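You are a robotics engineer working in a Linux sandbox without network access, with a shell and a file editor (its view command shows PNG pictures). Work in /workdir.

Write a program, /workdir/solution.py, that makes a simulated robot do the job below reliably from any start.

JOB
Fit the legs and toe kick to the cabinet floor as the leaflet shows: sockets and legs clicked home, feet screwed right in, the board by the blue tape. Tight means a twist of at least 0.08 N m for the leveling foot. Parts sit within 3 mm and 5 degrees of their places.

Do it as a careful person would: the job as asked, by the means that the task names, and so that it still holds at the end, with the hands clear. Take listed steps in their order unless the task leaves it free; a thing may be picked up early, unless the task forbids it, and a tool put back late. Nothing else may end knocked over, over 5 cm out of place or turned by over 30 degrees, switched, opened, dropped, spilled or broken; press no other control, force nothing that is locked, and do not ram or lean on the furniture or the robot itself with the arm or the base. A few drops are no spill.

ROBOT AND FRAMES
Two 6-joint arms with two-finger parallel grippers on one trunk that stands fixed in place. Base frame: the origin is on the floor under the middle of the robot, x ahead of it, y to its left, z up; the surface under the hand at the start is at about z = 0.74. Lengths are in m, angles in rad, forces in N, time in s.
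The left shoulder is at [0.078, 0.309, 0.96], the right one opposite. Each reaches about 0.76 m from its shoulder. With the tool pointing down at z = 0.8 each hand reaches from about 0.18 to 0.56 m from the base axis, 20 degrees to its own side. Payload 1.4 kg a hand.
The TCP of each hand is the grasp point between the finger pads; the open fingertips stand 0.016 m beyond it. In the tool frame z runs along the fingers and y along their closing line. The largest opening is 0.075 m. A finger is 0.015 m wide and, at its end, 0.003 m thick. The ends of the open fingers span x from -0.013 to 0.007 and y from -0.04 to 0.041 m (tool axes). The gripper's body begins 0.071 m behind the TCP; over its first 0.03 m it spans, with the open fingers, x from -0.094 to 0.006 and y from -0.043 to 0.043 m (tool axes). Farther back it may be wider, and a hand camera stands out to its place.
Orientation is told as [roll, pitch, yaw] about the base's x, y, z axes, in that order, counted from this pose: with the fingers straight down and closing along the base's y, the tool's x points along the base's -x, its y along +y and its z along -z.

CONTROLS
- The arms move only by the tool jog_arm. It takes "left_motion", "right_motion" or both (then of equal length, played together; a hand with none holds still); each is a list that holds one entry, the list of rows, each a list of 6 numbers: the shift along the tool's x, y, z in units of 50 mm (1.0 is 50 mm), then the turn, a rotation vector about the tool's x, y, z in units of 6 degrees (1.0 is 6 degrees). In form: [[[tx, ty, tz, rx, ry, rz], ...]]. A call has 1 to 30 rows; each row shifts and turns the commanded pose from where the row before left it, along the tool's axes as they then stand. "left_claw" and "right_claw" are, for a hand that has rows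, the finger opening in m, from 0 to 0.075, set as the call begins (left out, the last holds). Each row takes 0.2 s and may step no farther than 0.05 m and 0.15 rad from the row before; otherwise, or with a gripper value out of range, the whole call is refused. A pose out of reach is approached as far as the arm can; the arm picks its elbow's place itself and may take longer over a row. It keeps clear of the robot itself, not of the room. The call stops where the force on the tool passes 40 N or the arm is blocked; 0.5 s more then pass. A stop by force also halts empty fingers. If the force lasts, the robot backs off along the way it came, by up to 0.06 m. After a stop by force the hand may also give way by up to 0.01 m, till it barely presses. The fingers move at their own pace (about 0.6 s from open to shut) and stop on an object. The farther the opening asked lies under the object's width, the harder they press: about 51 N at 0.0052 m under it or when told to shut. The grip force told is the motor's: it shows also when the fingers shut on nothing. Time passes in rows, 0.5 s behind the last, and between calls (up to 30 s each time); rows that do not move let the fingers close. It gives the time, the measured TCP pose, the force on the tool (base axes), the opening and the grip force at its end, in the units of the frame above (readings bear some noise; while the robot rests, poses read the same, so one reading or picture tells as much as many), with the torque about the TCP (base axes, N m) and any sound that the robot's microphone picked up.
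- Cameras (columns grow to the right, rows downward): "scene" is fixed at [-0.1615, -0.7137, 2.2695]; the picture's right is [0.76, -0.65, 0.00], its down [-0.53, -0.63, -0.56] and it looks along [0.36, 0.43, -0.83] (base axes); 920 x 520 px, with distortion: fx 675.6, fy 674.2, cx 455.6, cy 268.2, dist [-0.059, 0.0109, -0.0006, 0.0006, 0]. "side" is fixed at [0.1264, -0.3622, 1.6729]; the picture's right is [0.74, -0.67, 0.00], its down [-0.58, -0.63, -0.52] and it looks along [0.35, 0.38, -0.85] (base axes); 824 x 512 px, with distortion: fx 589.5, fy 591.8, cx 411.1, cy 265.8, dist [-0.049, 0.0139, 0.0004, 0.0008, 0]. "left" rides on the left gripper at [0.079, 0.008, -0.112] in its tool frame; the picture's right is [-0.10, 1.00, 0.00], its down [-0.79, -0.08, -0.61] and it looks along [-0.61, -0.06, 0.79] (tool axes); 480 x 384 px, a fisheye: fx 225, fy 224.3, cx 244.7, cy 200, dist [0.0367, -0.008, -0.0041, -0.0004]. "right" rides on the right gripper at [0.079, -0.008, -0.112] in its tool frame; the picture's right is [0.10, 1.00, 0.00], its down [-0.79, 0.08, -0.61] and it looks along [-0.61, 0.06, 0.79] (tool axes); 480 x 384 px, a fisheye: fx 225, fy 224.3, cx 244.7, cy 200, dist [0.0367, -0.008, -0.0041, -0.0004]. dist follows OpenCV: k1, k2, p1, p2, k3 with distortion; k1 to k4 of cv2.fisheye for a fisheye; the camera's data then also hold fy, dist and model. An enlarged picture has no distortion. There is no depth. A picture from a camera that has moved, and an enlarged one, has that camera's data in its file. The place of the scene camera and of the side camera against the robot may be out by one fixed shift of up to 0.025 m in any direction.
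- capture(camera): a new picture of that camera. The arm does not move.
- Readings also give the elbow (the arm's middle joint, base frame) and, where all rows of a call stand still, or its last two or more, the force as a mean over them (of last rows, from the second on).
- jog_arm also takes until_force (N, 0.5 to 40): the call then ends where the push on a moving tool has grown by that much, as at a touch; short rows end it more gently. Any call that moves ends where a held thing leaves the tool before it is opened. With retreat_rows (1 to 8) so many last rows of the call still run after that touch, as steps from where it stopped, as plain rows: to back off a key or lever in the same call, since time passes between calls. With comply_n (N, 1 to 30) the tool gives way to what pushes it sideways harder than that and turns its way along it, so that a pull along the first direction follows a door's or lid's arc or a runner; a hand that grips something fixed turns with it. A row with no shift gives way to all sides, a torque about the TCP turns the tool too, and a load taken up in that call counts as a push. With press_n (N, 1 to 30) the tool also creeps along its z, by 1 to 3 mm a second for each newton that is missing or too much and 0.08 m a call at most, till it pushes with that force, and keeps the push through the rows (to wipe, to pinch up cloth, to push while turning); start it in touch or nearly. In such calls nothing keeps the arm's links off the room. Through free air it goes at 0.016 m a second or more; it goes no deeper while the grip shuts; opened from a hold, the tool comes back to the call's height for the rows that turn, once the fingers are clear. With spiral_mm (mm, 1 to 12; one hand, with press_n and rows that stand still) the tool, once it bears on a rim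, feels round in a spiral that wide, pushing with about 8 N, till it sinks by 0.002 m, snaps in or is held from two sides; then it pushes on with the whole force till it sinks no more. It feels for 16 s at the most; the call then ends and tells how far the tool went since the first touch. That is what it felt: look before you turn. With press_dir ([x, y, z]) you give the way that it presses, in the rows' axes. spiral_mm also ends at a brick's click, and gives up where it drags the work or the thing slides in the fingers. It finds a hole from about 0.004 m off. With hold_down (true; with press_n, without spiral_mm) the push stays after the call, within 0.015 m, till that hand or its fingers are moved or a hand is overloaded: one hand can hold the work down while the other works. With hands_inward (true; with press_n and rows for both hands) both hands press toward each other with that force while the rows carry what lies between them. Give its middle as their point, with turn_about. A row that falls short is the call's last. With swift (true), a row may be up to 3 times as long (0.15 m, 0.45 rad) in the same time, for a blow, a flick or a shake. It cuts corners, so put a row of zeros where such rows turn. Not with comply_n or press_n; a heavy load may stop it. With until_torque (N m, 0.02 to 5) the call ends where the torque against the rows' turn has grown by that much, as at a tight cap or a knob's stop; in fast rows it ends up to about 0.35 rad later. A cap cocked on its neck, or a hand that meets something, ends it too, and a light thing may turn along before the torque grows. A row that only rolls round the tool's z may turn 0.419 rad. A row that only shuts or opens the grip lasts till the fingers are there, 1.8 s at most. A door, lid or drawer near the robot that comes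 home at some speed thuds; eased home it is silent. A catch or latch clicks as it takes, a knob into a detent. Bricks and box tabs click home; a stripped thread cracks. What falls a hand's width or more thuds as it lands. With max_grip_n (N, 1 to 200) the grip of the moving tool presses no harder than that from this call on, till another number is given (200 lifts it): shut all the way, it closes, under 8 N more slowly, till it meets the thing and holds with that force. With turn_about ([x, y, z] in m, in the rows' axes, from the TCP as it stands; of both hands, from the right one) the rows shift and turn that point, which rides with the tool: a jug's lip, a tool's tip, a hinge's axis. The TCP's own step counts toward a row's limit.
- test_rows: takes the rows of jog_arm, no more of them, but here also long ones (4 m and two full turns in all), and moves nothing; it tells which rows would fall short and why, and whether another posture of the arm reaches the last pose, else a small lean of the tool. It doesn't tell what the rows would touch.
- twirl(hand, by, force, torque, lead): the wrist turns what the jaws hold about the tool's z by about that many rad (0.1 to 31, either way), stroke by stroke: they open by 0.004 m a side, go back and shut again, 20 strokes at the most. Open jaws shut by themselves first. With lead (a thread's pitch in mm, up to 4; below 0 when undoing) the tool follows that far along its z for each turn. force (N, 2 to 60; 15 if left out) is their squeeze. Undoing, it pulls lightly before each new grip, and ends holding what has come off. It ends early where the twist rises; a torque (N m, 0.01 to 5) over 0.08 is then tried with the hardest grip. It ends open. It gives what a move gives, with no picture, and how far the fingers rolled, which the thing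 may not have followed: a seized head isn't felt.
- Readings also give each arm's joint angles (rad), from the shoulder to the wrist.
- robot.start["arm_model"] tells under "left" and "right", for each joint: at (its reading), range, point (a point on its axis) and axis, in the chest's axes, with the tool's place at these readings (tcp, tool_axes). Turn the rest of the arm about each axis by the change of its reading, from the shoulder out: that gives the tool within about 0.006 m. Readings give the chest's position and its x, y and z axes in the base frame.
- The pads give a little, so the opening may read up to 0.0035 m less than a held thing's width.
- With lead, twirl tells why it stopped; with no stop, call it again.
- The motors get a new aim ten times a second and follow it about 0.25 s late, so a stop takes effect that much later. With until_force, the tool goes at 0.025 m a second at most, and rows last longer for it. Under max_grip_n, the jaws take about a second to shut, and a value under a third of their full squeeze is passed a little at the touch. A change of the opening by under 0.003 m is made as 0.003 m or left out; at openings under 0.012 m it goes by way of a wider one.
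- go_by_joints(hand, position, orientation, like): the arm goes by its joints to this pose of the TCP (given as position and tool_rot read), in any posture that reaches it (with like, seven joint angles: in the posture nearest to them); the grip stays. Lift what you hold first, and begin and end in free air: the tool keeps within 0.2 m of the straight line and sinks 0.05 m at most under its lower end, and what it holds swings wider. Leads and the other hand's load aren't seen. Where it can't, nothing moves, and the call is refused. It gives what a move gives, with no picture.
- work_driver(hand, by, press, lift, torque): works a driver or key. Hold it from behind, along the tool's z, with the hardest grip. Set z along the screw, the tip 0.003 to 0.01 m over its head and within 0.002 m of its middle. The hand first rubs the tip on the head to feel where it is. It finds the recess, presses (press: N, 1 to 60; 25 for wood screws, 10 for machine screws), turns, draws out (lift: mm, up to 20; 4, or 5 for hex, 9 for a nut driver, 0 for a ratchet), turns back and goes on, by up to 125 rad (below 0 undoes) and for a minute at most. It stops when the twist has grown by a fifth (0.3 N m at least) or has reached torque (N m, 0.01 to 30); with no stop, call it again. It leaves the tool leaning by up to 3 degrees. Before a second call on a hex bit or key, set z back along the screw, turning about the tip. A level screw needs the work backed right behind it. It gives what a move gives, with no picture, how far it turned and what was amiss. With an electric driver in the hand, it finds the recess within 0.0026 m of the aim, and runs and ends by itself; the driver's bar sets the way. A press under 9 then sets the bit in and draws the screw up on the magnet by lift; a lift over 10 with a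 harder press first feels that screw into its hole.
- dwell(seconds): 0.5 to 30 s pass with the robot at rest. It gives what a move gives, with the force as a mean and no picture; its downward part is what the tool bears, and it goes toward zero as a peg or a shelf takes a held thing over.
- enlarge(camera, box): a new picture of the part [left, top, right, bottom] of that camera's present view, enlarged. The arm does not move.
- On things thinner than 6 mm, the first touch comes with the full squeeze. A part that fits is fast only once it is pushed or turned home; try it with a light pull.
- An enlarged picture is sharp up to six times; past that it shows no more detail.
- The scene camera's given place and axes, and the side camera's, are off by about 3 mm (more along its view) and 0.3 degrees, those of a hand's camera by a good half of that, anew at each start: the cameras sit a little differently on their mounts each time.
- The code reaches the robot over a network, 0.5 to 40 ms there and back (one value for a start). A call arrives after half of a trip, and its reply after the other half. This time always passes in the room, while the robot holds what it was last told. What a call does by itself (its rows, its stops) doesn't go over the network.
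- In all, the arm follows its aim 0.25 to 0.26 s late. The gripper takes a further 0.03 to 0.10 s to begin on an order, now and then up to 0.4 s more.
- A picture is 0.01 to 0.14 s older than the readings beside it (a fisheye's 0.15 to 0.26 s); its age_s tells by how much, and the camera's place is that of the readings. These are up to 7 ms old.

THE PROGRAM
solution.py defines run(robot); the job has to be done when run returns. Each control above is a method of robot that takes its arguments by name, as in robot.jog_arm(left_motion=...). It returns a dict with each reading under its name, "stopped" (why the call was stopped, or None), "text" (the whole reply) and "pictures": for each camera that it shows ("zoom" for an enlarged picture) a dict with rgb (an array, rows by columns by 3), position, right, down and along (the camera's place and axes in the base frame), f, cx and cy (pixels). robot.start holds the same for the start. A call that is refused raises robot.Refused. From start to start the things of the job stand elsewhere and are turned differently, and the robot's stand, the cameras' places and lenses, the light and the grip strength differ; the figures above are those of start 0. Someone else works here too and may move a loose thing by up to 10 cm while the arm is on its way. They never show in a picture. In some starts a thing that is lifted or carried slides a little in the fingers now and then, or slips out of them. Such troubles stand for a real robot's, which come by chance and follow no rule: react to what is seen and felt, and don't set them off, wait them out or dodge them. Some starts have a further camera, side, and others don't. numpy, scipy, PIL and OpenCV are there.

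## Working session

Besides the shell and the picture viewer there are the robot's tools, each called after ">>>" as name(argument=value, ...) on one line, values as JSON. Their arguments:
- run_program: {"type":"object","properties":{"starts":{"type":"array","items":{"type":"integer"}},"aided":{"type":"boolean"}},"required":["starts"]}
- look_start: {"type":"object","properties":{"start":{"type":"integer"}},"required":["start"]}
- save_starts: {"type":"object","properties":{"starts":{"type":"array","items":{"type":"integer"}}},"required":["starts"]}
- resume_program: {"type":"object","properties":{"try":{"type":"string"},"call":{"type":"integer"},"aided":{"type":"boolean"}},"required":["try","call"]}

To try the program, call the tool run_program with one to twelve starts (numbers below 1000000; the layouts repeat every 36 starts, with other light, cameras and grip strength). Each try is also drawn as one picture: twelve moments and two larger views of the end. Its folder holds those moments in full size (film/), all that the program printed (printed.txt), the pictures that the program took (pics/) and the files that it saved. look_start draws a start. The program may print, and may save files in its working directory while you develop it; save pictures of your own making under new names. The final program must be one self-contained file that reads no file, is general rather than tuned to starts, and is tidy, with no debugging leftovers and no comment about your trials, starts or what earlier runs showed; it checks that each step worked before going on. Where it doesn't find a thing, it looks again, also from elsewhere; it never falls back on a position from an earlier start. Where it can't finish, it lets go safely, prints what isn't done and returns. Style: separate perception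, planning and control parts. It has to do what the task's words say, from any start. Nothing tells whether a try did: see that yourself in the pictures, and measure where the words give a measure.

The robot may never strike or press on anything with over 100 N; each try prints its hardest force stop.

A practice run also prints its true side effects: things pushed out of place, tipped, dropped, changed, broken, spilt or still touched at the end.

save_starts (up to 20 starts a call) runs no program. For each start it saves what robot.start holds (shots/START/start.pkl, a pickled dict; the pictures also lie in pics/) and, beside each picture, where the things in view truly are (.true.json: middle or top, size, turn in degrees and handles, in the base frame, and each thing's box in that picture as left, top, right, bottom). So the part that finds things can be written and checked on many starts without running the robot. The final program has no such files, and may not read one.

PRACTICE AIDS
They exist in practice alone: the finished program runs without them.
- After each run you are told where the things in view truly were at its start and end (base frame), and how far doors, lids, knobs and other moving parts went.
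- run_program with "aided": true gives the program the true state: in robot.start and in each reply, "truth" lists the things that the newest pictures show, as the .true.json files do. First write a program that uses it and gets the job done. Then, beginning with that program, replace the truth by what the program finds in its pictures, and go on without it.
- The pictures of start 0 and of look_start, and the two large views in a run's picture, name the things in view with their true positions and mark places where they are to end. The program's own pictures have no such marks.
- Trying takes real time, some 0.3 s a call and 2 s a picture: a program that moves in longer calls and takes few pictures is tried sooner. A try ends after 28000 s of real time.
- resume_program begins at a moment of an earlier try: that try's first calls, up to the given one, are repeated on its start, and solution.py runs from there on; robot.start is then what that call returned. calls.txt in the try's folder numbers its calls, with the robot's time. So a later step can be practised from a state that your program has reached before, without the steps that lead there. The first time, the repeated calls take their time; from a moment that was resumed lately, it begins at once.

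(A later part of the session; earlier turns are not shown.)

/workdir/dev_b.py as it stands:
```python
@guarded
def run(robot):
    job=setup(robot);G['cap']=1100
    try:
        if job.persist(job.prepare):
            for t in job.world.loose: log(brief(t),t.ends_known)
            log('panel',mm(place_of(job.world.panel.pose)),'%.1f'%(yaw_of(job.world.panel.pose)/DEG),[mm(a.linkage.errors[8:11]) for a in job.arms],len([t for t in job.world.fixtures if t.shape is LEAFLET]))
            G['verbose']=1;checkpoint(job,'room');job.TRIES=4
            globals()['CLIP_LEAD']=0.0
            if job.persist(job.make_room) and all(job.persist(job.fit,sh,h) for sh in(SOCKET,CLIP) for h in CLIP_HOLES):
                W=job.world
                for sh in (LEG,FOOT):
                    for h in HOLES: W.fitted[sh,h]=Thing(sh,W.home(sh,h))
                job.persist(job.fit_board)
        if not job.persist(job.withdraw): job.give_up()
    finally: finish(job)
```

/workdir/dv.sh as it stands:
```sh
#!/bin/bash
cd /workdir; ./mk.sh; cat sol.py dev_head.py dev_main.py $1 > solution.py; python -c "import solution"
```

```bash
cd /workdir; cat src/g_job.py src/f_fit.py
```

```text
# ======================================================================================
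# The job
# ======================================================================================


class Job:
    """Takes the leaflet's steps in their order, and goes on after a setback."""

    TRIES = 8

    def __init__(self, robot):
        self.world = World()
        self.arms = [Arm(robot, side) for side in ("left", "right")]
        self.planner = Planner(self.world, self.arms)
        self.scout = Scout(self.world, self.arms, self.planner)
        self.fitter = Fitter(self.world, self.planner, self.scout)

    @property
    def holder(self):
        return next((arm for arm in self.arms if arm.load), None)

    # ---------------------------------------------------------------- the steps

    def prepare(self, attempt):
        self.scout.learn_arms()
        self.scout.survey()

    def make_room(self, attempt):
        """Draw the panel nearer where its far side is at the end of the arms' reach."""
        pull = None if attempt else self.planner.panel_pull()
        if pull:
            self.fitter.pull_panel(*pull)

    def bring(self, shape, hole, attempt):
        """Make one move toward having a part of that shape in its place."""
        if self.world.last_seen is not None or not self.world.at_hand(shape):
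            self.scout.look_into(shape, hole)
            self.scout.find_missing()
        for thing in self.world.at_hand(shape):
            self.scout.learn_ends(thing)
        things = [thing for thing in self.world.at_hand(shape) if thing.ends_known]
        if not things:
            raise Setback(f"no {shape.name} is at hand")
        self.world.move_panel(level(self.world.panel.pose, PANEL_Z))
        home = self.world.home(shape, hole)
        in_place = [thing for thing in things if np.linalg.norm((thing.middle - place_of(home))[:2]) < 30 * MM]
        on_panel = [thing for thing in things if self.world.support(thing.middle) == PANEL_Z]
        moves = (self.planner.next_move(choice, home, attempt) for choice in (in_place, on_panel, things) if choice)
        move = next(filter(None, moves), None)
        if move is None:
            self.fitter.rake(*self.planner.rake(things))
        elif move.final and shape in CLICKING and attempt % 3 < 2 and move.thing.sunk_into(home):
            self.fitter.press_again(move, hole)
        else:
            self.fitter.take(move)
            if move.final:
                self.fitter.insert(move.arm, hole, 1.2 if attempt or shape is FOOT else 0.5)
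            else:
                self.fitter.set_down(move.arm, move.goal)

    def fit(self, shape, hole, attempt):
        for _ in range(8):
            if (shape, hole) not in self.world.fitted:
                self.bring(shape, hole, attempt)
        if (shape, hole) not in self.world.fitted:
            raise Setback(f"no {shape.name} could be brought to its place")
        if shape is FOOT:
            self.fitter.screw(hole)

    def take_board(self, attempt):
        """Take the board; one that no hand can take from its stand is first drawn nearer."""
        for drawn in (False, True):
            board = self.scout.find_board(touched=drawn or attempt > 0)
            plan = self.planner.board_move(board)
            if plan and self.fitter.take_board(*plan):
                return
            if not drawn:
                self.fitter.draw_board(board, 16 + 1.5 * attempt)
        raise Setback("the board could not be taken")

    def fit_board(self, attempt):
        """Take the board and put it in; one that is in hand from an earlier try is taken anew only now and then."""
        if attempt % 4 == 3 and self.holder:
            self.fitter.put_aside(self.holder)
        if not self.holder:
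            self.take_board(attempt)
        self.fitter.insert_board(self.holder)

    # ---------------------------------------------------------------- their order

    def undone(self):
        """The parts that are not yet home, in the leaflet's order; within one kind, the far places come first."""
        def reach(hole):
            return min(np.linalg.norm(place_of(self.world.home(BOARD, hole)) - arm.linkage.base) for arm in self.arms)

        return [(shape, hole) for shape, holes in PLACES.items()
                for hole in (sorted(holes, key=reach, reverse=True) if self.world.panel else holes)
                if (shape, hole) not in self.world.fitted or shape is FOOT and hole not in self.world.screwed]

    def recover(self):
        """Free the hands after a setback, and find again what has gone astray."""
        for arm in self.arms:
            if arm.load and arm.width < arm.load.width and not arm.holds(arm.load.width):
                self.world.last_seen, arm.load = place_of(arm.pose), None
            self.fitter.back_off(arm)
            if arm.stalls > 2 and not arm.load:
                arm.unwind(PARKED)
        if self.world.panel:
            self.scout.check_panel()
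        for arm in self.arms:
            if arm.load and arm.load.thing.shape is not BOARD:
                self.fitter.put_aside(arm)

    def persist(self, step, *args):
        """Try a step until it works; returns whether it did."""
        for attempt in range(self.TRIES):
            try:
                if attempt:
                    self.recover()
                step(*args, attempt)
                return True
            except (Setback, ValueError) as setback:
                print(f"Setback: {setback}.")
        return False

    def work(self):
        for _ in range(2 * len(self.undone())):
            if any(arm.pops for arm in self.arms):
                self.persist(lambda attempt: self.scout.check_clicked())
            if not self.undone():
                return
            shape, hole = self.undone()[0]
            if not (self.persist(self.fit_board) if shape is BOARD else self.persist(self.fit, shape, hole)):
                return

    def withdraw(self, attempt):
        """Bring the hands clear of the work, after setting down what they hold."""
        for arm in self.arms:
            if arm.load:
                self.fitter.back_off(arm)
                self.fitter.put_aside(arm)
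            self.fitter.back_off(arm)
            self.scout.park(arm)

    def give_up(self):
        for arm in self.arms:
            with suppress(Setback):
                if arm.load:
                    self.fitter.lower_and_let_go(arm)
                self.fitter.back_off(arm)

    def report(self):
        for shape, hole in self.undone():
            print(f"Not done: the {shape.name}" + (f" at the {hole} hole." if hole else "."))
        if not self.undone():
            print("Done: the sockets, clips, legs, feet and the board are fitted.")


def run(robot):
    job = Job(robot)
    if job.persist(job.prepare) and job.persist(job.make_room):
        job.work()
    if not job.persist(job.withdraw):
        job.give_up()
    job.report()


DIP = 7 * MM  # fine moves end with this much of a descent
FULL_TURN = 2 * np.pi * THREAD_LENGTH / THREAD_PITCH  # takes a foot to the end of its thread
FREE_RUN, SURELY_TIGHT = FULL_TURN - 45 * DEG, FULL_TURN + 90 * DEG
TIGHT = 0.08  # N m
BOARD_WEIGHT = 3.0
WRIST_STIFFNESS = 180.0  # N/m, against a push from the side on the fingers
RUNNING_PUSH, TIGHTENING_PUSH = 5.0, 13.0  # these raise the friction of the socket, against which a foot is turned


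class Fitter:
    """The hands' skills. Each checks its result and raises Setback if that is amiss."""

    def __init__(self, world, planner, scout):
        self.world, self.planner, self.scout = world, planner, scout

    # ---------------------------------------------------------------- taking and leaving

    def over(self, arm, tool, thing):
        """The tool's pose, raised until the fingertips clear the top of the thing."""
        top = apply(thing.pose, thing.shape.corners)[:, 2].max()
        return self.planner.above(arm, tool, max(HOVER, top + 28 * MM - tool[2, 3]))

    def close_in(self, arm, thing, grasp, opening, measure):
        """Bring the open fingers round a thing, measuring it anew on the way. They stay over whatever their tips touch."""
        planned, raised = thing.middle, 0.0
        self.scout.go(arm, arm.linkage.read_joints(self.over(arm, thing.pose @ grasp, thing)), opening)
        for count in range(7):
            measure(count > 0)
            goal = shift(0, 0, raised) @ thing.pose @ grasp
            if np.linalg.norm(thing.middle - planned) > 25 * MM or arm.linkage.slack(arm.linkage.read_joints(goal)) < -0.05:
                raise Setback(f"the {thing.shape.name} is not where the hand can take it")
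            if np.linalg.norm(place_of(goal) - place_of(arm.pose)) < (1.5 + 0.3 * count) * MM:
                break
            stopped = arm.steer(goal, 6 * MM, DIP, until_force=10)
            short = arm.pose[2, 3] - goal[2, 3]
            if stopped or short > 2.5 * MM and arm.read_pose[2, 3] - arm.aim[2, 3] > 4.5 * MM:
                raised += max(short, 0) + 1 * MM
                if raised > 7.5 * MM:
                    raise Setback(f"something is in the fingers' way to the {thing.shape.name}")
        arm.tare()

    def seize(self, move):
        """Close the fingers on a loose thing; returns the opening with which they came."""
        arm, thing = move.arm, move.thing
        opening = self.planner.roomy_costs(arm, (thing.pose @ move.grasp)[None], move.width, HOVER, [thing])[1][0]
        self.close_in(arm, thing, move.grasp, opening, lambda again: self.scout.sight(arm, thing, again))
        arm.grip()
        self.world.loose.remove(thing)
        arm.load = Load(thing, inverse(arm.pose) @ thing.pose, move.width)
        arm.load.seat[1, 3] -= apply(arm.load.seat, thing.shape.middle)[1]
        return opening

    def take(self, move):
        arm, thing, opening = move.arm, move.thing, self.seize(move)
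        if not arm.holds(move.width) or arm.steer(self.planner.above(arm, arm.pose, HOVER), 8 * MM, until_force=14):
            self.world.lose(thing)
            self.let_go(arm, opening)
            raise Setback(f"the {thing.shape.name} did not come up with the hand")
        self.check_hold(arm)
        if not self.scout.sight_load(arm, 0.0):
            raise Setback(f"the {thing.shape.name} in the hand can't be made out")
        aside = np.clip(apply(arm.load.seat, thing.shape.middle)[1], -2 * MM, 2 * MM)
        arm.linkage.errors[12] -= aside / 2
        arm.load.seat[1, 3] -= aside / 2

    @staticmethod
    def check_hold(arm):
        if not arm.holds(arm.load.width):
            raise Setback(f"the {arm.load.thing.shape.name} slipped out of the hand")

    def let_go(self, arm, opening):
        """Open the fingers and lift them clear of what they held."""
        thing = arm.load.thing
        arm.relax()
        thing.pose, arm.load = arm.pose @ arm.load.seat, None
        arm.play([], claw=opening, rest=4)
        arm.steer(self.over(arm, arm.pose, thing), step=8 * MM)

    def carry(self, arm, goal, rise, pressed=False):
        """Bring the load over its goal; returns the goal as spun for the arm, and the opening to let go with."""
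        goal, opening = self.planner.spin_for(arm, goal, rise, pressed)
        self.scout.go(arm, arm.linkage.read_joints(shift(0, 0, rise) @ goal @ inverse(arm.load.seat)))
        self.check_hold(arm)
        return goal, opening

    def set_down(self, arm, goal):
        """Stand or lay the load on the panel."""
        thing = arm.load.thing
        goal, opening = self.carry(arm, goal, 22 * MM)
        seen_level = inverse(self.world.panel.pose)
        goal = self.scout.sight_panel(arm, arm.view()).pose @ seen_level @ goal
        if thing.shape is not BOARD:
            self.scout.sight_load(arm, 0.2)
        goal = spun_like(goal, thing.pose) if thing.shape.round else goal
        for height in (9 * MM, 5 * MM):
            arm.steer(shift(0, 0, height) @ goal @ inverse(arm.load.seat), 6 * MM, DIP)
        arm.tare()
        arm.steer(shift(0, 0, -2.5 * MM) @ goal @ inverse(arm.load.seat), step=1.5 * MM, until_force=3.5)
        self.let_go(arm, opening)
        self.world.loose.append(thing)
        if thing.shape is not BOARD:
            self.scout.sight(arm, thing)

    def back_off(self, arm):
        """Lift a hand out from among the parts."""
        arm.relax()
        if self.planner.clearance(arm, arm.joints[None], arm.width, load=arm.load)[0] < 15 * MM:
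            if not arm.load and 5 * MM < arm.width < 60 * MM:
                arm.play([], claw=arm.width + 12 * MM, rest=4)
            arm.steer(self.planner.above(arm, arm.pose, 45 * MM), step=6 * MM, until_force=20)

    def put_aside(self, arm):
        """Set the load down wherever the hand can."""
        self.set_down(arm, self.planner.resting_place(arm))

    def lower_and_let_go(self, arm):
        """As a last resort, lower the load straight down until it rests on something, and leave it there."""
        arm.tare()
        bottom = apply(arm.pose @ arm.load.seat, arm.load.thing.shape.corners)[:, 2].min()
        arm.steer(shift(0, 0, TABLE_Z - bottom) @ arm.pose, step=2 * MM, until_force=4)
        self.let_go(arm, opening_for(arm.load.width))

    def drag(self, thing, arm, tool, draw, push, measure):
        """Hook a thing with the shut fingertips and draw it along under a push."""
        hook = inverse(thing.pose) @ tool
        self.scout.go(arm, arm.linkage.read_joints(self.planner.above(arm, tool, 25 * MM)), 0.0)
        for height in (14 * MM, 9 * MM):
            measure()
            arm.steer(self.planner.above(arm, thing.pose @ hook, height), step=6 * MM, until_force=8)
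        arm.tare()
        arm.steer(thing.pose @ hook, step=1.5 * MM, until_force=3)
        shares = np.linspace(0, 1, 12)[:, None]
        arm.bear(shift(*(shares * draw).T) @ arm.pose, np.minimum(4 * shares, 1) * push, FINGERTIP, [arm.lag] * len(shares), until_force=22)
        arm.relax()
        arm.steer(self.planner.above(arm, shift(*-6 * MM * unit(draw)) @ arm.pose, 40 * MM), step=6 * MM)

    def rake(self, thing, arm, tool, draw):
        """Draw a part nearer that is too far to grasp."""
        self.drag(thing, arm, shift(0, 0, -4 * MM) @ tool, draw, 1.5 * unit(draw) - 2 * UP, lambda: self.scout.sight(arm, thing))
        thing.pose = shift(*draw) @ thing.pose
        self.world.lose(thing)

    def pull_panel(self, arm, tool, draw):
        """Draw the panel a little nearer by its far edge."""
        panel = self.world.panel
        self.drag(panel, arm, tool, draw + 7 * MM * unit(draw), 6 * unit(draw) - 2.5 * UP, lambda: self.scout.sight_panel(arm, arm.view()))
        self.world.move_panel(shift(*draw) @ panel.pose)
        self.scout.check_panel()

    # ---------------------------------------------------------------- putting parts in

    def line_up(self, arm, gauge):
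        """Steer the load to just over the mouth of its place, as the gauge shows it; returns its home."""
< truncated lines 323-398 >
...T else 0.0
        for _ in range(2):
            opening = self.present(arm, hole)
            plunge, bottom = self.slide_in(arm, lambda: self.scout.gauge(arm, hole, lean), rest)
            if plunge:
                break
        else:
            raise Setback(f"the {shape.name} would not go into its place")
        if shape in CLICKING:
            self.press_home(plunge, 32, lambda: arm.clicks > clicks)
        else:
            plunge.press(5)
            self.press_home(plunge, 7, lambda: plunge.depth > bottom - 2 * MM)
        unheard = shape in CLICKING and arm.clicks <= clicks
        self.leave(arm, hole, opening, rest, -np.inf if unheard else 3.5 * MM, arm.clicks > clicks)

    def press_again(self, move, hole):
        """Grip a part that stands in its place without having clicked, and press it home."""
        arm, opening = move.arm, self.seize(move)
        self.check_hold(arm)
        clicks = arm.clicks
        self.press_home(Plunge(arm, place_of(arm.load.seat)), 32, lambda: arm.clicks > clicks)
        self.leave(arm, hole, opening, 0.0, (3.5 if arm.clicks > clicks else 1.5) * MM, arm.clicks > clicks)

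    def leave(self, arm, hole, opening, rest, tolerance, clicked):
        """Let go of a part in its place, and see that it stands within the tolerance of its rest height."""
        thing, shape, home = arm.load.thing, arm.load.thing.shape, clicked
        self.let_go(arm, opening)
        thing.pose = self.world.home(shape, hole) @ shift(0, 0, rest)
        self.world.fitted[shape, hole] = thing
        try:
            height = self.scout.height_of_fitted(arm, shape, hole, rise=2.5 if clicked else 5)
            home = clicked if height is None else height < rest + tolerance
        finally:
            if not home:
                self.world.unfit(shape, hole)
        if not home:
            raise Setback(f"the {shape.name} did not go right home")

    # ---------------------------------------------------------------- the board

    def follow_panel(self, arm, board):
        """From above the board shows poorly, so a hand finds its way to it by the panel."""
        local = inverse(self.world.panel.pose) @ board.pose
        self.scout.match_panel(arm, arm.view())
        board.pose = self.world.panel.pose @ local

    def draw_board(self, board, squeeze):
        """Lift the board out of its stand between the fingertips of both hands, and stand it on the table nearer to the panel."""
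        touches = {arm: self.planner.end_touch(arm, board) for arm in self.scout.arms}
        for arm, (touch, way) in touches.items():
            self.scout.go(arm, arm.linkage.read_joints(shift(0, 0, 25 * MM) @ board.pose @ shift(*-14 * MM * way) @ touch), 0.0, alone=False)
            for back in (11 * MM, 6 * MM, 6 * MM):
                self.follow_panel(arm, board)
                arm.steer(board.pose @ shift(*-back * way) @ touch, 5 * MM, DIP, until_force=8)
        clamp, gap = Clamp({arm: board.pose[:3, :3] @ way for arm, (_, way) in touches.items()}), 6 * MM
        here, rise, draw = np.zeros(3), 32 * MM * UP, self.planner.board_shift(board)
        try:
            clamp.go(here, gap, 3)
            for offset, lift in ((here, 0), (rise, BOARD_WEIGHT / 2), (rise + draw, BOARD_WEIGHT / 2), (draw - 2 * MM * UP, -0.5)):
                clamp.go(offset, gap, squeeze, lift)
                if clamp.closure > 2 * gap + 35 * MM:
                    raise Setback("the fingertips slid off the board's ends")
            board.pose = shift(*draw) @ board.pose
        finally:
            clamp.go(clamp.state[:3], gap, 0)
            clamp.go(clamp.state[:3], -12 * MM, 0)
            for arm in touches:
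                arm.steer(self.planner.above(arm, arm.pose, 40 * MM), step=8 * MM)

    def take_board(self, move, pinch):
        """Pinch the board lightly, so that it swings into line with the fingers, and only then grip it hard and lift it.

        Returns False if its stand keeps it from swinging.
        """
        arm, board = move.arm, move.thing
        self.close_in(arm, board, pinch, BOARD_OPENING, lambda again: self.follow_panel(arm, board))
        arm.grip(25)
        if arm.width > move.width + 1.5 * MM:
            arm.play([], claw=BOARD_OPENING, rest=4)
            arm.steer(self.over(arm, arm.pose, board), step=8 * MM)
            return False
        self.world.loose.remove(board)
        arm.load = Load(board, inverse(move.grasp), move.width)
        arm.grip()
        arm.steer(self.planner.above(arm, arm.pose, 36 * MM), step=3 * MM)
        self.check_hold(arm)
        if abs(move.grasp[0, 3]) > 20 * MM:  # off its middle, the board may have tipped in the fingers
            self.scout.gauge_held_board(arm, self.scout.watch_board(arm), SHIFTED_BOARD)
        return True

    def insert_board(self, arm):
        """Slide the board down into both channels; it arrives with its foot swung away from the legs."""
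        arrival = self.planner.board_lean(arm) @ shift(0, 9 * MM, 0) @ turn("x", 7 * DEG)
        self.carry(arm, self.world.home(BOARD, None) @ arrival, DEPTH[BOARD] + 25 * MM)
        self.scout.gauge_held_board(arm, self.scout.watch_board(arm, face=True), SHIFTED_BOARD)
        lean, nudge, watcher = self.planner.board_lean(arm), Nudge(arm), self.scout.watch_board(arm)
        plunge, bottom = self.slide_in(arm, lambda: self.scout.gauge_held_board(arm, watcher) @ lean)
        if not plunge:
            raise Setback("the board would not go into the clips")
        plunge.press(8)
        if plunge.depth < bottom - 4 * MM:
            self.press_home(plunge, 14, lambda: plunge.depth > bottom - 4 * MM)
        arm.relax()
        self.leave_board(nudge, watcher)

    def stand_board(self, nudge, watcher, along):
        """Stand the board on the floors of its channels, so far along from their middle.

        A clip has play on its socket, and tips over under the board unless its ring has been drawn out against the socket.
        """
        arm = nudge.arm
        arm.steer(shift(0, 0, 3 * MM) @ arm.pose, step=2 * MM)
        home = self.scout.gauge_held_board(arm, watcher)
        _, aside, height = apply(inverse(home) @ arm.load.thing.pose, TIPS[BOARD]).T
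        if np.abs(aside).max() > 6 * MM or height.max() > 10 * MM:
            raise Setback("the board is not in its channels")
        outward, home = home[:3, 1], home @ shift(along, 0, 0) @ turn("x", -1 * DEG)
        nudge.to(home @ shift(0, 0, 2.5 * MM))
        for height, down in ((2.5, 0), (1, 0), (-1, 6)):
            nudge.to(home @ shift(0, 1.6 * MM, height * MM), 2.5 * outward - down * UP)
        nudge.rest(-BOARD_WEIGHT * UP)

    def square_clips(self, touches, push):
        """Stroke the clips' rings down onto their flanges while pushing them out against their sockets."""
        places = {}
        for (arm, hole), touch in touches.items():
            over = self.world.home(CLIP, hole) @ shift(0, -15 * MM, 12 * MM) @ touch
            self.scout.go(arm, arm.linkage.read_joints(over), 0.0, alone=len(touches) == 1)
            for back in (8 * MM, 5 * MM):
                self.scout.sight_panel(arm, arm.view())
                arm.steer(self.world.home(CLIP, hole) @ shift(0, -back, 0) @ touch, 5 * MM, DIP)
            arm.tare()
            places[arm] = self.world.home(CLIP, hole) @ touch
        outward = self.world.panel.pose[:3, 1]
        for depths, down in (([0, 0], 0), (np.linspace(0, 5.6, 6), 0.5), (np.linspace(5.6, 8, 3), 0.5)):
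            for arm, place in places.items():
                poses = shift(0, 0, -np.array(depths) * MM) @ place
                arm.bear(poses, [push * (outward - down * UP)] * len(poses), FINGERTIP, [arm.lag] * len(poses))
        for arm in places:
            poses = [shift(*-back * MM * outward - 1 * MM * UP) @ arm.pose for back in (3, 6, 10, 15)]
            arm.bear(poses, np.zeros((len(poses), 3)), FINGERTIP, [arm.lag] * len(poses))
        for arm in places:
            arm.steer(self.planner.above(arm, shift(*-8 * MM * outward) @ arm.pose, 20 * MM), step=6 * MM)

    def regrip_board(self, arm, load):
        arm.steer(self.world.home(BOARD, None) @ inverse(load.seat), step=2 * MM)
        arm.grip(18)
        arm.grip()
        self.world.loose.remove(load.thing)
        arm.load = load
        self.check_hold(arm)

    def leave_board(self, nudge, watcher):
        """Stand the board in the middle of its channels and let go of it; grip it again for as long as it is off the middle."""
        arm, load, along = nudge.arm, nudge.arm.load, 0.0
        for count in range(5):
            if count:
                self.regrip_board(arm, load)
            self.stand_board(nudge, watcher, along)
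            arm.play([], claw=LEAVING_OPENING, rest=10)
            arm.load = None
            self.world.loose.append(load.thing)
            miss = self.scout.gauge_left_board(load.thing, [watcher, arm])
            if miss is None or abs(miss[0]) < (1.0 + 0.2 * count) * MM:
                break
            along = np.clip(along - 0.6 * miss[0], -3 * MM, 3 * MM)
        arm.steer(self.over(arm, arm.pose, load.thing), step=6 * MM)
        self.right_board(load.thing, self.scout.gauge_left_board(load.thing, [watcher, arm]))

    def right_board(self, board, miss):
        """Square the clips under the board for as long as it leans in them."""
        for push in (3.0, 2.5, 4.0, None):
            if miss is None or abs(miss[0]) > 2.5 * MM or abs(miss[2]) > 6 * MM:
                break
            if np.linalg.norm(miss[:3]) < 2.6 * MM and np.linalg.norm(miss[3:]) < 3.5 * DEG:
                self.world.loose.remove(board)
                self.world.fitted[BOARD, None] = board
                return
            for touches in self.planner.ring_touches() if push else ():
                self.square_clips(touches, push)
                miss = self.scout.inspect_board(board)
        raise Setback("the board does not stand straight in its clips")

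    # ---------------------------------------------------------------- screwing

    def foot_height(self, arm, hole):
        height = self.scout.height_of_fitted(arm, FOOT, hole)
        if height is None:
            raise Setback("the foot to be screwed in can't be made out")
        return height

    def stroke(self, crank, hole, steps, push):
        def counted():
            for step in steps:
                self.world.turned[hole] += step
                yield step

        crank.stroke(counted(), push)

    def watch_crank(self, crank, hole):
        """Check that the open hand is still round the foot's home, and that the foot sinks as it should."""
        height = self.foot_height(crank.arm, hole)
        if np.linalg.norm(crank.miss(self.world.home(FOOT, hole))[:2]) > 4 * MM:
            raise Setback("the hand has strayed from the foot")
        if abs(height - crank.height) > 3.2 * MM:
            self.world.turned[hole] = np.clip(FULL_TURN * (1 - (height - 1 * MM) / THREAD_LENGTH), 0, FREE_RUN)
            self.world.tight.discard(hole)
            raise Setback("the foot does not follow its thread")

    def screw(self, hole):
        """Screw a foot in until it is tight."""
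        foot, turned = self.world.fitted[FOOT, hole], self.world.turned
        height = THREAD_LENGTH * max(1 - turned[hole] / FULL_TURN, 0)
        foot.pose = self.world.home(FOOT, hole) @ shift(0, 0, THREAD_LENGTH / 2)
        arm, grasp, sweep = self.planner.stroke(foot)
        foot.pose = self.world.home(FOOT, hole) @ shift(0, 0, height)
        self.close_in(arm, foot, grasp, opening_for(FOOT_WIDTH), lambda again: self.foot_height(arm, hole))
        crank = Crank(arm, self.world.home(FOOT, hole), grasp, sweep, height)
        crank.rehearse(lambda: self.scout.sight_panel(arm, arm.view()) and self.world.home(FOOT, hole))
        while turned[hole] < FREE_RUN - 1 * DEG:
            self.stroke(crank, hole, [min(sweep, FREE_RUN - turned[hole])], RUNNING_PUSH)
            self.watch_crank(crank, hole)
        (self.tighten_with_clip if hole in CLIP_HOLES else self.tighten)(crank, hole)
        self.watch_crank(crank, hole)
        self.world.screwed.add(hole)
        arm.steer(self.over(arm, arm.pose, foot), 8 * MM)

    def tighten(self, crank, hole):
        """Turn a foot on past the end of its thread, where its leg turns along, and press harder until the twist is enough."""
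        push = TIGHTENING_PUSH
        while hole not in self.world.tight:
            if push > 2 * TIGHTENING_PUSH:
                raise Setback("the foot does not come tight")
            self.stroke(crank, hole, np.array([0.8, 0.1, 0.1]) * crank.sweep, push)
            if self.world.turned[hole] > SURELY_TIGHT:
                push += 4
                if crank.added_twist > TIGHT:
                    self.world.tight.add(hole)

    def tighten_with_clip(self, crank, hole):
        """Turn a foot on in small steps until it is tight, while the other hand's camera watches the clip on its leg.

        A clip that is taken past its home is taken on round, for turning back would loosen the foot.
        """
        channel, span, world = apply(self.world.home(CLIP, hole), CLIP_CHANNEL.middle), 24 * DEG, self.world
        seen = []  # the clip's turn, and the foot's

        def next_step():
            """How far to turn on; None if the clip is hidden where it matters."""
            yaw = self.scout.clip_turn(watcher, hole)
            if yaw is None:
                far = hole in world.tight and seen and seen[-1][0] % (2 * np.pi) + seen[-1][1] - world.turned[hole] > 2 * span
                return span if far else None
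            seen.append((yaw, world.turned[hole]))
            yaws = np.array(seen)[:, 0]
            followed = wrap(np.median(yaws[:5]) - yaws[-2:])
            if followed.min() > 2.5 * DEG or crank.added_twist > TIGHT * (1.2 if followed[-1] > 1 * DEG else 1.8):
                world.tight.add(hole)
            if hole not in world.tight:
                return (0.2 if followed[-1] > 2.5 * DEG else 1.5 if followed[-1] > 1 * DEG else 3.2) * DEG
            left = yaw % (2 * np.pi)
            return 0.0 if abs(yaw) < 4.5 * DEG else max(left - 14 * DEG, 0.7 * left)

        def steps():
            room = span
            while room > 1 * DEG and (step := next_step()):
                yield min(room, step)
                room -= step

        for first in np.array([0, 0.5, 1, 0.25, 0.75]) * (crank.sweep - span):
            crank.swing(first + span)
            swept = crank.arm.body()
            crank.swing(first)
            watcher = self.scout.post_watcher(crank.arm, channel, 0.38, 50 * DEG, swept)
            for _ in range(25):
                step = next_step()
                if step == 0:
                    return
                if step is None:
                    break
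                self.stroke(crank, hole, steps(), TIGHTENING_PUSH)
        raise Setback("the clip does not come round to its place")
```

```bash
cd /workdir; cat dev_head.py dev_main.py | head -220; cat lg.sh; sed -n 150,235p src/f_fit.py
```

```text
# ---------------------------------------------------------------- dev
import pickle,time,sys,traceback
np.set_printoptions(precision=4,suppress=True,linewidth=200)
class Spy:
    def __init__(s,robot):
        s.r=robot;s.start=robot.start;s.Refused=robot.Refused;s.n=0;s.truth=robot.start.get('truth');s.clock=robot.start.get('clock',0);s.pic=None;s.npic=0;s.last=None
    def __getattr__(s,name):
        f=getattr(s.r,name)
        def g(**k):
            assert s.n<G.get('cap',3000),'cap';r=f(**k);s.n+=1;s.clock=r.get('clock',s.clock);s.last=r
            if r.get('pictures'): s.pic=list(r['pictures'].values())[0];s.truth=r.get('truth');s.npic+=1
            return r
        return g
def packed(p):
    q=dict(p);q['rgb']=cv2.imencode('.jpg',np.asarray(p['rgb'],np.uint8),[cv2.IMWRITE_JPEG_QUALITY,97,cv2.IMWRITE_JPEG_SAMPLING_FACTOR,cv2.IMWRITE_JPEG_SAMPLING_FACTOR_444])[1];return q
def guarded(f):
    def g(robot):
        try: f(robot)
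        except Exception as e:
            tb=traceback.extract_tb(e.__traceback__);print('CRASH',repr(e),[(t.name,t.lineno) for t in tb[-4:]])
    return g

import io,functools,os
LOG=open('log.txt','w');G={}
def log(*a):
    s=G.get('spy');print('%4d %6.1f'%((s.n,s.clock) if s else (0,0)),*a,file=LOG,flush=True)
def mm(v): return '['+' '.join('%.1f'%x for x in np.ravel(v)/MM)+']'
def dg(v): return '['+' '.join('%.1f'%x for x in np.ravel(v)/DEG)+']'
def tw(a,b): t=twist_between(a,b);return mm(t[:3])+dg(t[3:])
def brief(x):
    if isinstance(x,Arm): return x.side
    if isinstance(x,Shape): return x.name
    if isinstance(x,Thing): return '%s@%s/%.0f'%(x.shape.name,mm(x.middle),lean_of(x.pose)/DEG)
    if isinstance(x,Move): return '%s %s c%.1f lean%.0f al%.0f %s'%(x.arm.side,brief(x.thing),x.cost,np.arccos(-(x.thing.pose@x.grasp)[2,2].clip(-1,1))/DEG,np.arccos(-x.grasp[2,2].clip(-1,1))/DEG,'final' if x.final else 'stage'+mm(place_of(x.goal)))
    if isinstance(x,(str,int,bool)): return str(x)
    if isinstance(x,float): return '%.4f'%x
    return ''
def trace(cls,name,after=None,before=True):
    f=getattr(cls,name)
    @functools.wraps(f)
    def g(self,*a,**k):
        if before: log(name,*[b for b in map(brief,a) if b])
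        r=f(self,*a,**k)
        if after:
            t=after(self,r,*a)
            if t: log('   ',name,'>',t)
        return r
    setattr(cls,name,g)
SHAPES={s.name:s for s in (CLIP_RING,CLIP_CHANNEL,PANEL,SOCKET,LEG,FOOT,CLIP,BOARD,LEAFLET,RACK,ROBOT_BEAM,HAND,LINK)}
class Pk(pickle.Pickler):
    def persistent_id(s,o):
        if isinstance(o,Shape): return o.name
        if isinstance(o,Spy): return 'spy'
        if isinstance(o,View) : return 'view'
class Up(pickle.Unpickler):
    def persistent_load(s,i): return G['spy'] if i=='spy' else None if i=='view' else SHAPES[i]
    def find_class(s,m,n): return globals()[n] if n in globals() and m.split('.')[0] not in('numpy','builtins') else super().find_class(m,n)
def state(job):
    return dict(world=job.world.__dict__,arms=[{**a.__dict__,'linkage':a.linkage.errors} for a in job.arms])
def flat(o):
    if isinstance(o,(Thing,Load)):
        if id(o) not in flat.seen: flat.seen[id(o)]=('OBJ',type(o).__name__,id(o),{k:flat(v) for k,v in o.__dict__.items()})
        return flat.seen[id(o)]
    if isinstance(o,Shape): return ('SHAPE',o.name)
    if isinstance(o,(Spy,View)): return None
    if isinstance(o,dict): return ('DICT',[(flat(k),flat(v)) for k,v in o.items()])
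    if isinstance(o,list): return [flat(v) for v in o]
    if isinstance(o,tuple): return ('TUP',[flat(v) for v in o])
    return o
def unflat(o,seen):
    if isinstance(o,list): return [unflat(v,seen) for v in o]
    if not isinstance(o,tuple): return o
    if o[0]=='SHAPE': return SHAPES[o[1]]
    if o[0]=='DICT': return {unflat(k,seen):unflat(v,seen) for k,v in o[1]}
    if o[0]=='TUP': return tuple(unflat(v,seen) for v in o[1])
    if o[2] not in seen: seen[o[2]]=globals()[o[1]](**{k:unflat(v,seen) for k,v in o[3].items()})
    return seen[o[2]]
STATES={};CALLS=[]
def checkpoint(job,tag=''):
    flat.seen={};STATES[G['spy'].n]=pickle.dumps(flat(state(job)));pickle.dump(STATES,open('states.pkl','wb'));log('CHECKPOINT',tag)
def restore(job,folder,n):
    st=unflat(pickle.loads(pickle.load(open(folder+'/states.pkl','rb'))[n]),{})
    job.world.__dict__.update(st['world'])
    for a,d in zip(job.arms,st['arms']):
        a.linkage.errors=d['linkage']
        for k in d:
            if k not in('robot','linkage','lens'): setattr(a,k,d[k])
_cap=Spy.__getattr__
def _spy(s,name):
    g=_cap(s,name)
    def h(**k):
        r=g(**k)
        if name in('capture','enlarge'): s.cam=k['camera']
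        elif r.get('stopped') or r.get('heard'): log('      !',str(r.get('stopped'))[15:75],'|',r.get('heard'),[r.get(h+'_force') for h in('left','right') if h+'_motion' in k] if r.get('heard') else '')
        if name=='jog_arm' and 'job' in G:
            a=[a for a in G['job'].arms if a.side+'_motion' in k][0];CALLS.append((s.n,a.side,a.aim,k,{x:y for x,y in r.items() if x.startswith(a.side) or x in('stopped','heard')},sys._getframe(4).f_code.co_name))
        return r
    return h
Spy.__getattr__=_spy
def pic(): return '#%d'%(G['spy'].npic+G.get('pic0',0))
VIEWS=[]
_locate=locate
def locate(view,shape,guess,cov,others=()):
    s=_locate(view,shape,guess,cov,others)
    if G.get('verbose'):
        log('      see',pic(),shape.name,'m%.2f d%.2f v%.2f'%(s.match,s.detail,s.in_view),tw(guess@shift(*shape.middle),s.pose@shift(*shape.middle)))
        VIEWS.append(dict(n=G['spy'].n,pic=G['spy'].npic+G.get('pic0',0),side='left' if view.linkage.sense<0 else 'right',errors=view.linkage.errors.copy(),mount=view.mount,width=[a.width for a in G['job'].arms if a.linkage is view.linkage][0],shape=shape.name,guess=guess.copy(),cov=cov,pose=s.pose.copy(),others=[(o.shape.name,o.pose.copy()) for o in others]))
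    return s
_print=print
def print(*a,**k):
    if 'file' not in k: log('PRINT',*a)
    _print(*a,**k)
def tru(job,hole,names=('leveling foot','cabinet leg','leg socket','toe kick clip')):
    T=G['spy'].truth
    if not T: return ''
    T=T['things'] if isinstance(T,dict) else T
    f=[t for t in T if t['name']=='cabinet floor']
    if f: G['tp']=f[0]
    f=G.get('tp')
    if not f: return ''
    P=shift(*f['centre'][:2],PANEL_Z)@turn('z',f['yaw']*DEG);out=[]
    for t in T:
        p=apply(inverse(P),np.array(t['centre']))/MM
        if hole is None:
            if t['name']=='toe kick board': out.append('board%s t%s y%.0f'%(mm(p*MM),t['tilt'],wrap((t['yaw']-f['yaw'])*DEG)/DEG))
        elif t['name'] in names and np.hypot(*(p[:2]-HOLES[hole]))<25:
            out.append('%s(%.0f %.0f %.0f t%s y%.0f)'%(t['name'].split()[-1],*(p[:2]-HOLES[hole]),p[2],t['tilt'],wrap((t['yaw']-f['yaw'])*DEG)/DEG))
    return ' T:'+' '.join(out)
def true_seat(arm):
    T=G['spy'].truth
    if not T or not arm.load: return ''
    T=T['things'] if isinstance(T,dict) else T
    th=arm.load.thing;c=[t for t in T if t['name'].split()[-1]==th.shape.name]
    if not c: return ''
    t=min(c,key=lambda t:np.linalg.norm(t['centre']-th.middle))
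    return ' T%s t%s/%.0f'%(mm(t['centre']-th.middle),t['tilt'],lean_of(th.pose)/DEG)
def setup(robot):
    spy=G['spy']=Spy(robot);job=G['job']=Job(spy)
    for n in('take','press_again','set_down','rake','pull_panel','insert','screw','let_go','back_off','put_aside','take_board','insert_board','draw_board','square_clips','regrip_board','tighten_with_clip','straighten','lift_off'):
        if hasattr(Fitter,n): trace(Fitter,n)
    trace(Fitter,'stroke',lambda s,r,c,hole,*a:'%.0f tw %.2f add %.2f'%(s.world.turned[hole]/DEG,c.twists[-1],c.added_twist),False)
    trace(Fitter,'foot_height',lambda s,r,arm,hole,*a:'h %.1f off%s'%(r/MM,mm(apply(inverse(s.world.home(FOOT,hole)),s.world.fitted[FOOT,hole].middle)[:2]))+tru(job,hole),False)
    trace(Fitter,'leave',None)
    trace(Scout,'height_of_fitted',lambda s,r,arm,shape,hole,*a:'' if shape is FOOT else 'h %s'%(r and round(r/MM,1))+tru(job,hole),False)
    trace(Arm,'unwind')
    trace(Crank,'miss',lambda s,r,*a:'@%.0f '%(s.angle/DEG)+mm(r[:3])+dg(r[3:]),False)
    trace(Crank,'swing',lambda s,r,*a:s.push and '@%.0f F%s T%s'%(s.angle/DEG,s.arm.force.round(0),s.arm.torque),False)
    def after_go(s,r,depth,force=0,*a):
        t='%.1f/%.0fN%s d %.1f off%s F%s T%s'%(depth/MM,force,' wig' if a else '',s.depth/MM,tw(shift(*s.depth*s.down)@s.start@shift(*s.point),s.arm.pose@shift(*s.point)),s.arm.force.round(0),s.arm.torque)
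        if G.get('flex') and force>=10:
            v=s.arm.view();W=job.world;g=W.panel.pose;x=_locate(v,PANEL,g,camera_doubt(v,place_of(g),5,1.5),job.scout.in_the_way(s.arm))
            true=g@inverse(x.pose)@s.arm.linkage.true_pose(s.arm.joints);t+=' cam'+tw(s.arm.pose,true)
            G.setdefault('FLEX',[]).append((s.arm.side,s.arm.linkage.errors.copy(),s.arm.joints,true,s.arm.force,s.arm.torque,force,x.match,s.point));pickle.dump(G['FLEX'],open('flex.pkl','wb'))
        return t
    trace(Plunge,'go',after_go,False)
    trace(Fitter,'close_in',lambda s,r,arm,th,g,*a:tw(th.pose@g,arm.pose),False)
    trace(Scout,'gauge',lambda s,r,arm,hole,*a:tw(spun_like(r,arm.load.thing.pose) if arm.load.thing.shape.round else r,arm.load.thing.pose)+' rl%.1f'%(lean_of(r,s.world.panel.pose)/DEG)+tru(job,hole),False)
    f4=Scout.sight_load
    def sight_load(s,arm,margin,*a):
        old=arm.load.seat.copy();r=f4(s,arm,margin,*a);mid=shift(*arm.load.thing.shape.middle)
        if not r or np.abs(old-arm.load.seat).max()>1e-6: log('   seat',margin,r,tw(old@mid,arm.load.seat@mid),true_seat(arm))
        return r
    Scout.sight_load=sight_load
    trace(Scout,'check_panel',lambda s,r:mm(place_of(s.world.panel.pose))+'%.1f'%(yaw_of(s.world.panel.pose)/DEG),False)
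    trace(Arm,'grip',lambda s,r,*a:'w %.1f'%(s.width/MM),False)
    for n in('find_missing','learn_ends','find_board','find_panel','check_panel'): trace(Scout,n,lambda s,r,*a:'',n!='learn_ends')
    f=Job.bring
    def bring(self,shape,hole,*a):
        checkpoint(self,'%s %s'%(shape.name,hole));return f(self,shape,hole,*a)
    Job.bring=bring
    trace(Scout,'clip_turn',lambda s,r,w,hole:('None' if r is None else '%.1f'%(r/DEG))+' @%.0f'%(s.world.turned[hole]/DEG)+tru(job,hole,('toe kick clip','leveling foot')),False)
    trace(Scout,'post_watcher',lambda s,r,arm,p,*a:mm(apply(inverse(s.world.panel.pose),place_of(r.pose@r.mount))),False)
    trace(Scout,'gauge_left_board',lambda s,r,*a:('None' if r is None else mm(r[:3])+dg(r[3:]))+tru(job,None),False)
    trace(Clamp,'go',lambda s,r,*a:'%s closure %.1f'%(mm(s.state[:4]),s.closure/MM),False)
    trace(Scout,'gauge_held_board',lambda s,r,arm,*w:tw(np.eye(4),inverse(r)@arm.load.thing.pose)+' F'+str(arm.force.round(0))+tru(job,None),False)
    def after_fb(s,r,*a):
        return tw(np.eye(4),inverse(s.world.panel.pose)@r.pose)+tru(job,None)
    trace(Scout,'find_board',after_fb,False)
    f3=Job.fit_board
    def fit_board(self,*a): checkpoint(job,'board');return f3(self,*a)
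    Job.fit_board=fit_board
    f2=Fitter.screw
    def screw(self,*a): checkpoint(job,'screw');return f2(self,*a)
    Fitter.screw=screw
    return job
def finish(job):
    checkpoint(job,'end');pickle.dump(VIEWS,open('views.pkl','wb'));pickle.dump(CALLS,open('calls.pkl','wb'))
    _print('t %.0f n %d fitted %d'%(G['spy'].clock,G['spy'].n,len(job.world.fitted)))
#!/bin/bash
# lg.sh run from to [see]
f=$(ls -d /workdir/runs/$1*|head -1)/log.txt
if [ -z "$4" ]; then awk -v a=$2 -v b=$3 '$1>=a && $1<=b' $f | grep -v -e " see " -e "CHECKP" -e back_off; else awk -v a=$2 -v b=$3 '$1>=a && $1<=b' $f; fi | sed -E 's/^ *([0-9]+) +[0-9.]+ +/\1 /; s/the force on the tool changed.*\| None/force/; s/^([0-9]+) ! .*(force)/\1 !\2/; s/ +/ /g; s/F\[ /F[/' | sed -E "s/socket\(/s(/g; s/leg\(/l(/g; s/foot\(/f(/g; s/clip\(/c(/g; s/cabinet floor/panel/; s/height_of_load/hgt/" | cut -c1-150
        self.scout.check_panel()

    # ---------------------------------------------------------------- putting parts in

    def line_up(self, arm, gauge):
        """Steer the load to just over the mouth of its place, as the gauge shows it; returns its home."""
        load, shape = arm.load, arm.load.thing.shape
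        for count in range(10):
            self.check_hold(arm)
            home = gauge()
            home = spun_like(home, load.thing.pose) if shape.round else home
            misses = apply(inverse(home) @ load.thing.pose, TIPS.get(shape, np.zeros((1, 3))))
            misses[:, :2] -= TIPS.get(shape, np.zeros((1, 3)))[:, :2]
            gap, aside = misses[:, 2].min() - DEPTH[shape], np.linalg.norm(misses[:, :2], axis=1).max()
            askew = np.linalg.norm(rotation_vector(load.thing.pose @ inverse(home)))
            near = (0.45 + 0.2 * count + 0.8 * (shape is BOARD)) * MM
            if count and gap < 8 * MM and aside < near and askew < (1.2 + 0.2 * count) * DEG:
                break
            if askew > 5 * DEG and np.isinf(self.planner.pose_costs(arm, (home @ inverse(load.seat))[None], load.width, 0, reserve=0)[0]):
                raise Setback(f"the {shape.name} has shifted in the hand")
            wanted = home @ shift(0, 0, DEPTH[shape] + (4.5 if count else 6.5) * MM)
            if askew < 0.7 * DEG and shape is not BOARD:
                wanted[:3, :3] = load.thing.pose[:3, :3]
            arm.steer(wanted @ inverse(load.seat), 4 * MM, DIP, until_force=9)
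        return home

    def slide_in(self, arm, gauge, rest=0.0):
        """Slide the load into the mouth of its place and on toward its rest height.

        Returns the plunge and its depth at which the load is to rest, or None twice if the load does not enter.
        """
        load, shape = arm.load, arm.load.thing.shape
        for _ in range(2):
            home = self.line_up(arm, gauge)
            height = apply(inverse(home) @ load.thing.pose, TIPS.get(shape, np.zeros((1, 3))))[:, 2].mean()
            plunge, mouth = Plunge(arm, place_of(load.seat) * (shape is not BOARD), -home[:3, 2]), height - DEPTH[shape]
            plunge.go(mouth + 8 * MM)
            if plunge.depth < mouth + 5 * MM:
                plunge.wiggle(5, 2.5 * MM)
                plunge.go(mouth + 9 * MM)
            self.check_hold(arm)
            if plunge.depth > mouth + 5 * MM:
                plunge.go(height - rest + 1 * MM, until_force=7)
                return plunge, height - rest
            plunge.go(mouth - 9 * MM)
        return None, None

    @staticmethod
    def press_home(plunge, force, done):
        """Press until done; in between, let the hand give way to whatever wedges the load."""
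        for attempt in range(3):
            if not done():
                if attempt:
                    plunge.arm.relax()
                    plunge.start = shift(*-plunge.depth * plunge.down) @ plunge.arm.pose
                    plunge.wiggle(min(force, 12), 1.5 * MM)
                plunge.press(force + 3 * attempt, done)

    def present(self, arm, hole):
        """Bring the load over its place and see how it now sits in the hand; returns the opening to let go with.

        A leg is measured on the way, over the bare panel, for its end is lost against a dark socket.
        """
        shape = arm.load.thing.shape
        home, rise = self.world.home(shape, hole), DEPTH[shape] + 18 * MM
        if shape is LEG:
            inward = 70 * MM * unit((place_of(self.world.panel.pose) - place_of(home)) * [1, 1, 0])
            goal = self.planner.spin_for(arm, home, rise, True)[0]
            joints = arm.linkage.read_joints(shift(*inward + rise * UP) @ goal @ inverse(arm.load.seat))
            if arm.linkage.slack(joints) > SLACK / 2:
                self.scout.go(arm, joints)
                self.check_hold(arm)
                self.scout.sight_load(arm, 0.18)
        opening = self.carry(arm, home, rise, shape in CLICKING)[1]
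        if shape is not LEG:
            self.scout.sight_load(arm, 0.22)
        return opening

    def insert(self, arm, hole, lean):
        """Slide the load into its place and press it home; what takes it may lean by so many degrees."""
        shape, clicks = arm.load.thing.shape, arm.clicks
        rest = THREAD_LENGTH if shape is FOOT else 0.0
        for _ in range(2):
            opening = self.present(arm, hole)
            plunge, bottom = self.slide_in(arm, lambda: self.scout.gauge(arm, hole, lean), rest)
            if plunge:
```

```bash
cd /workdir; ./dv.sh dev_b.py
```

```text
(no output)
```

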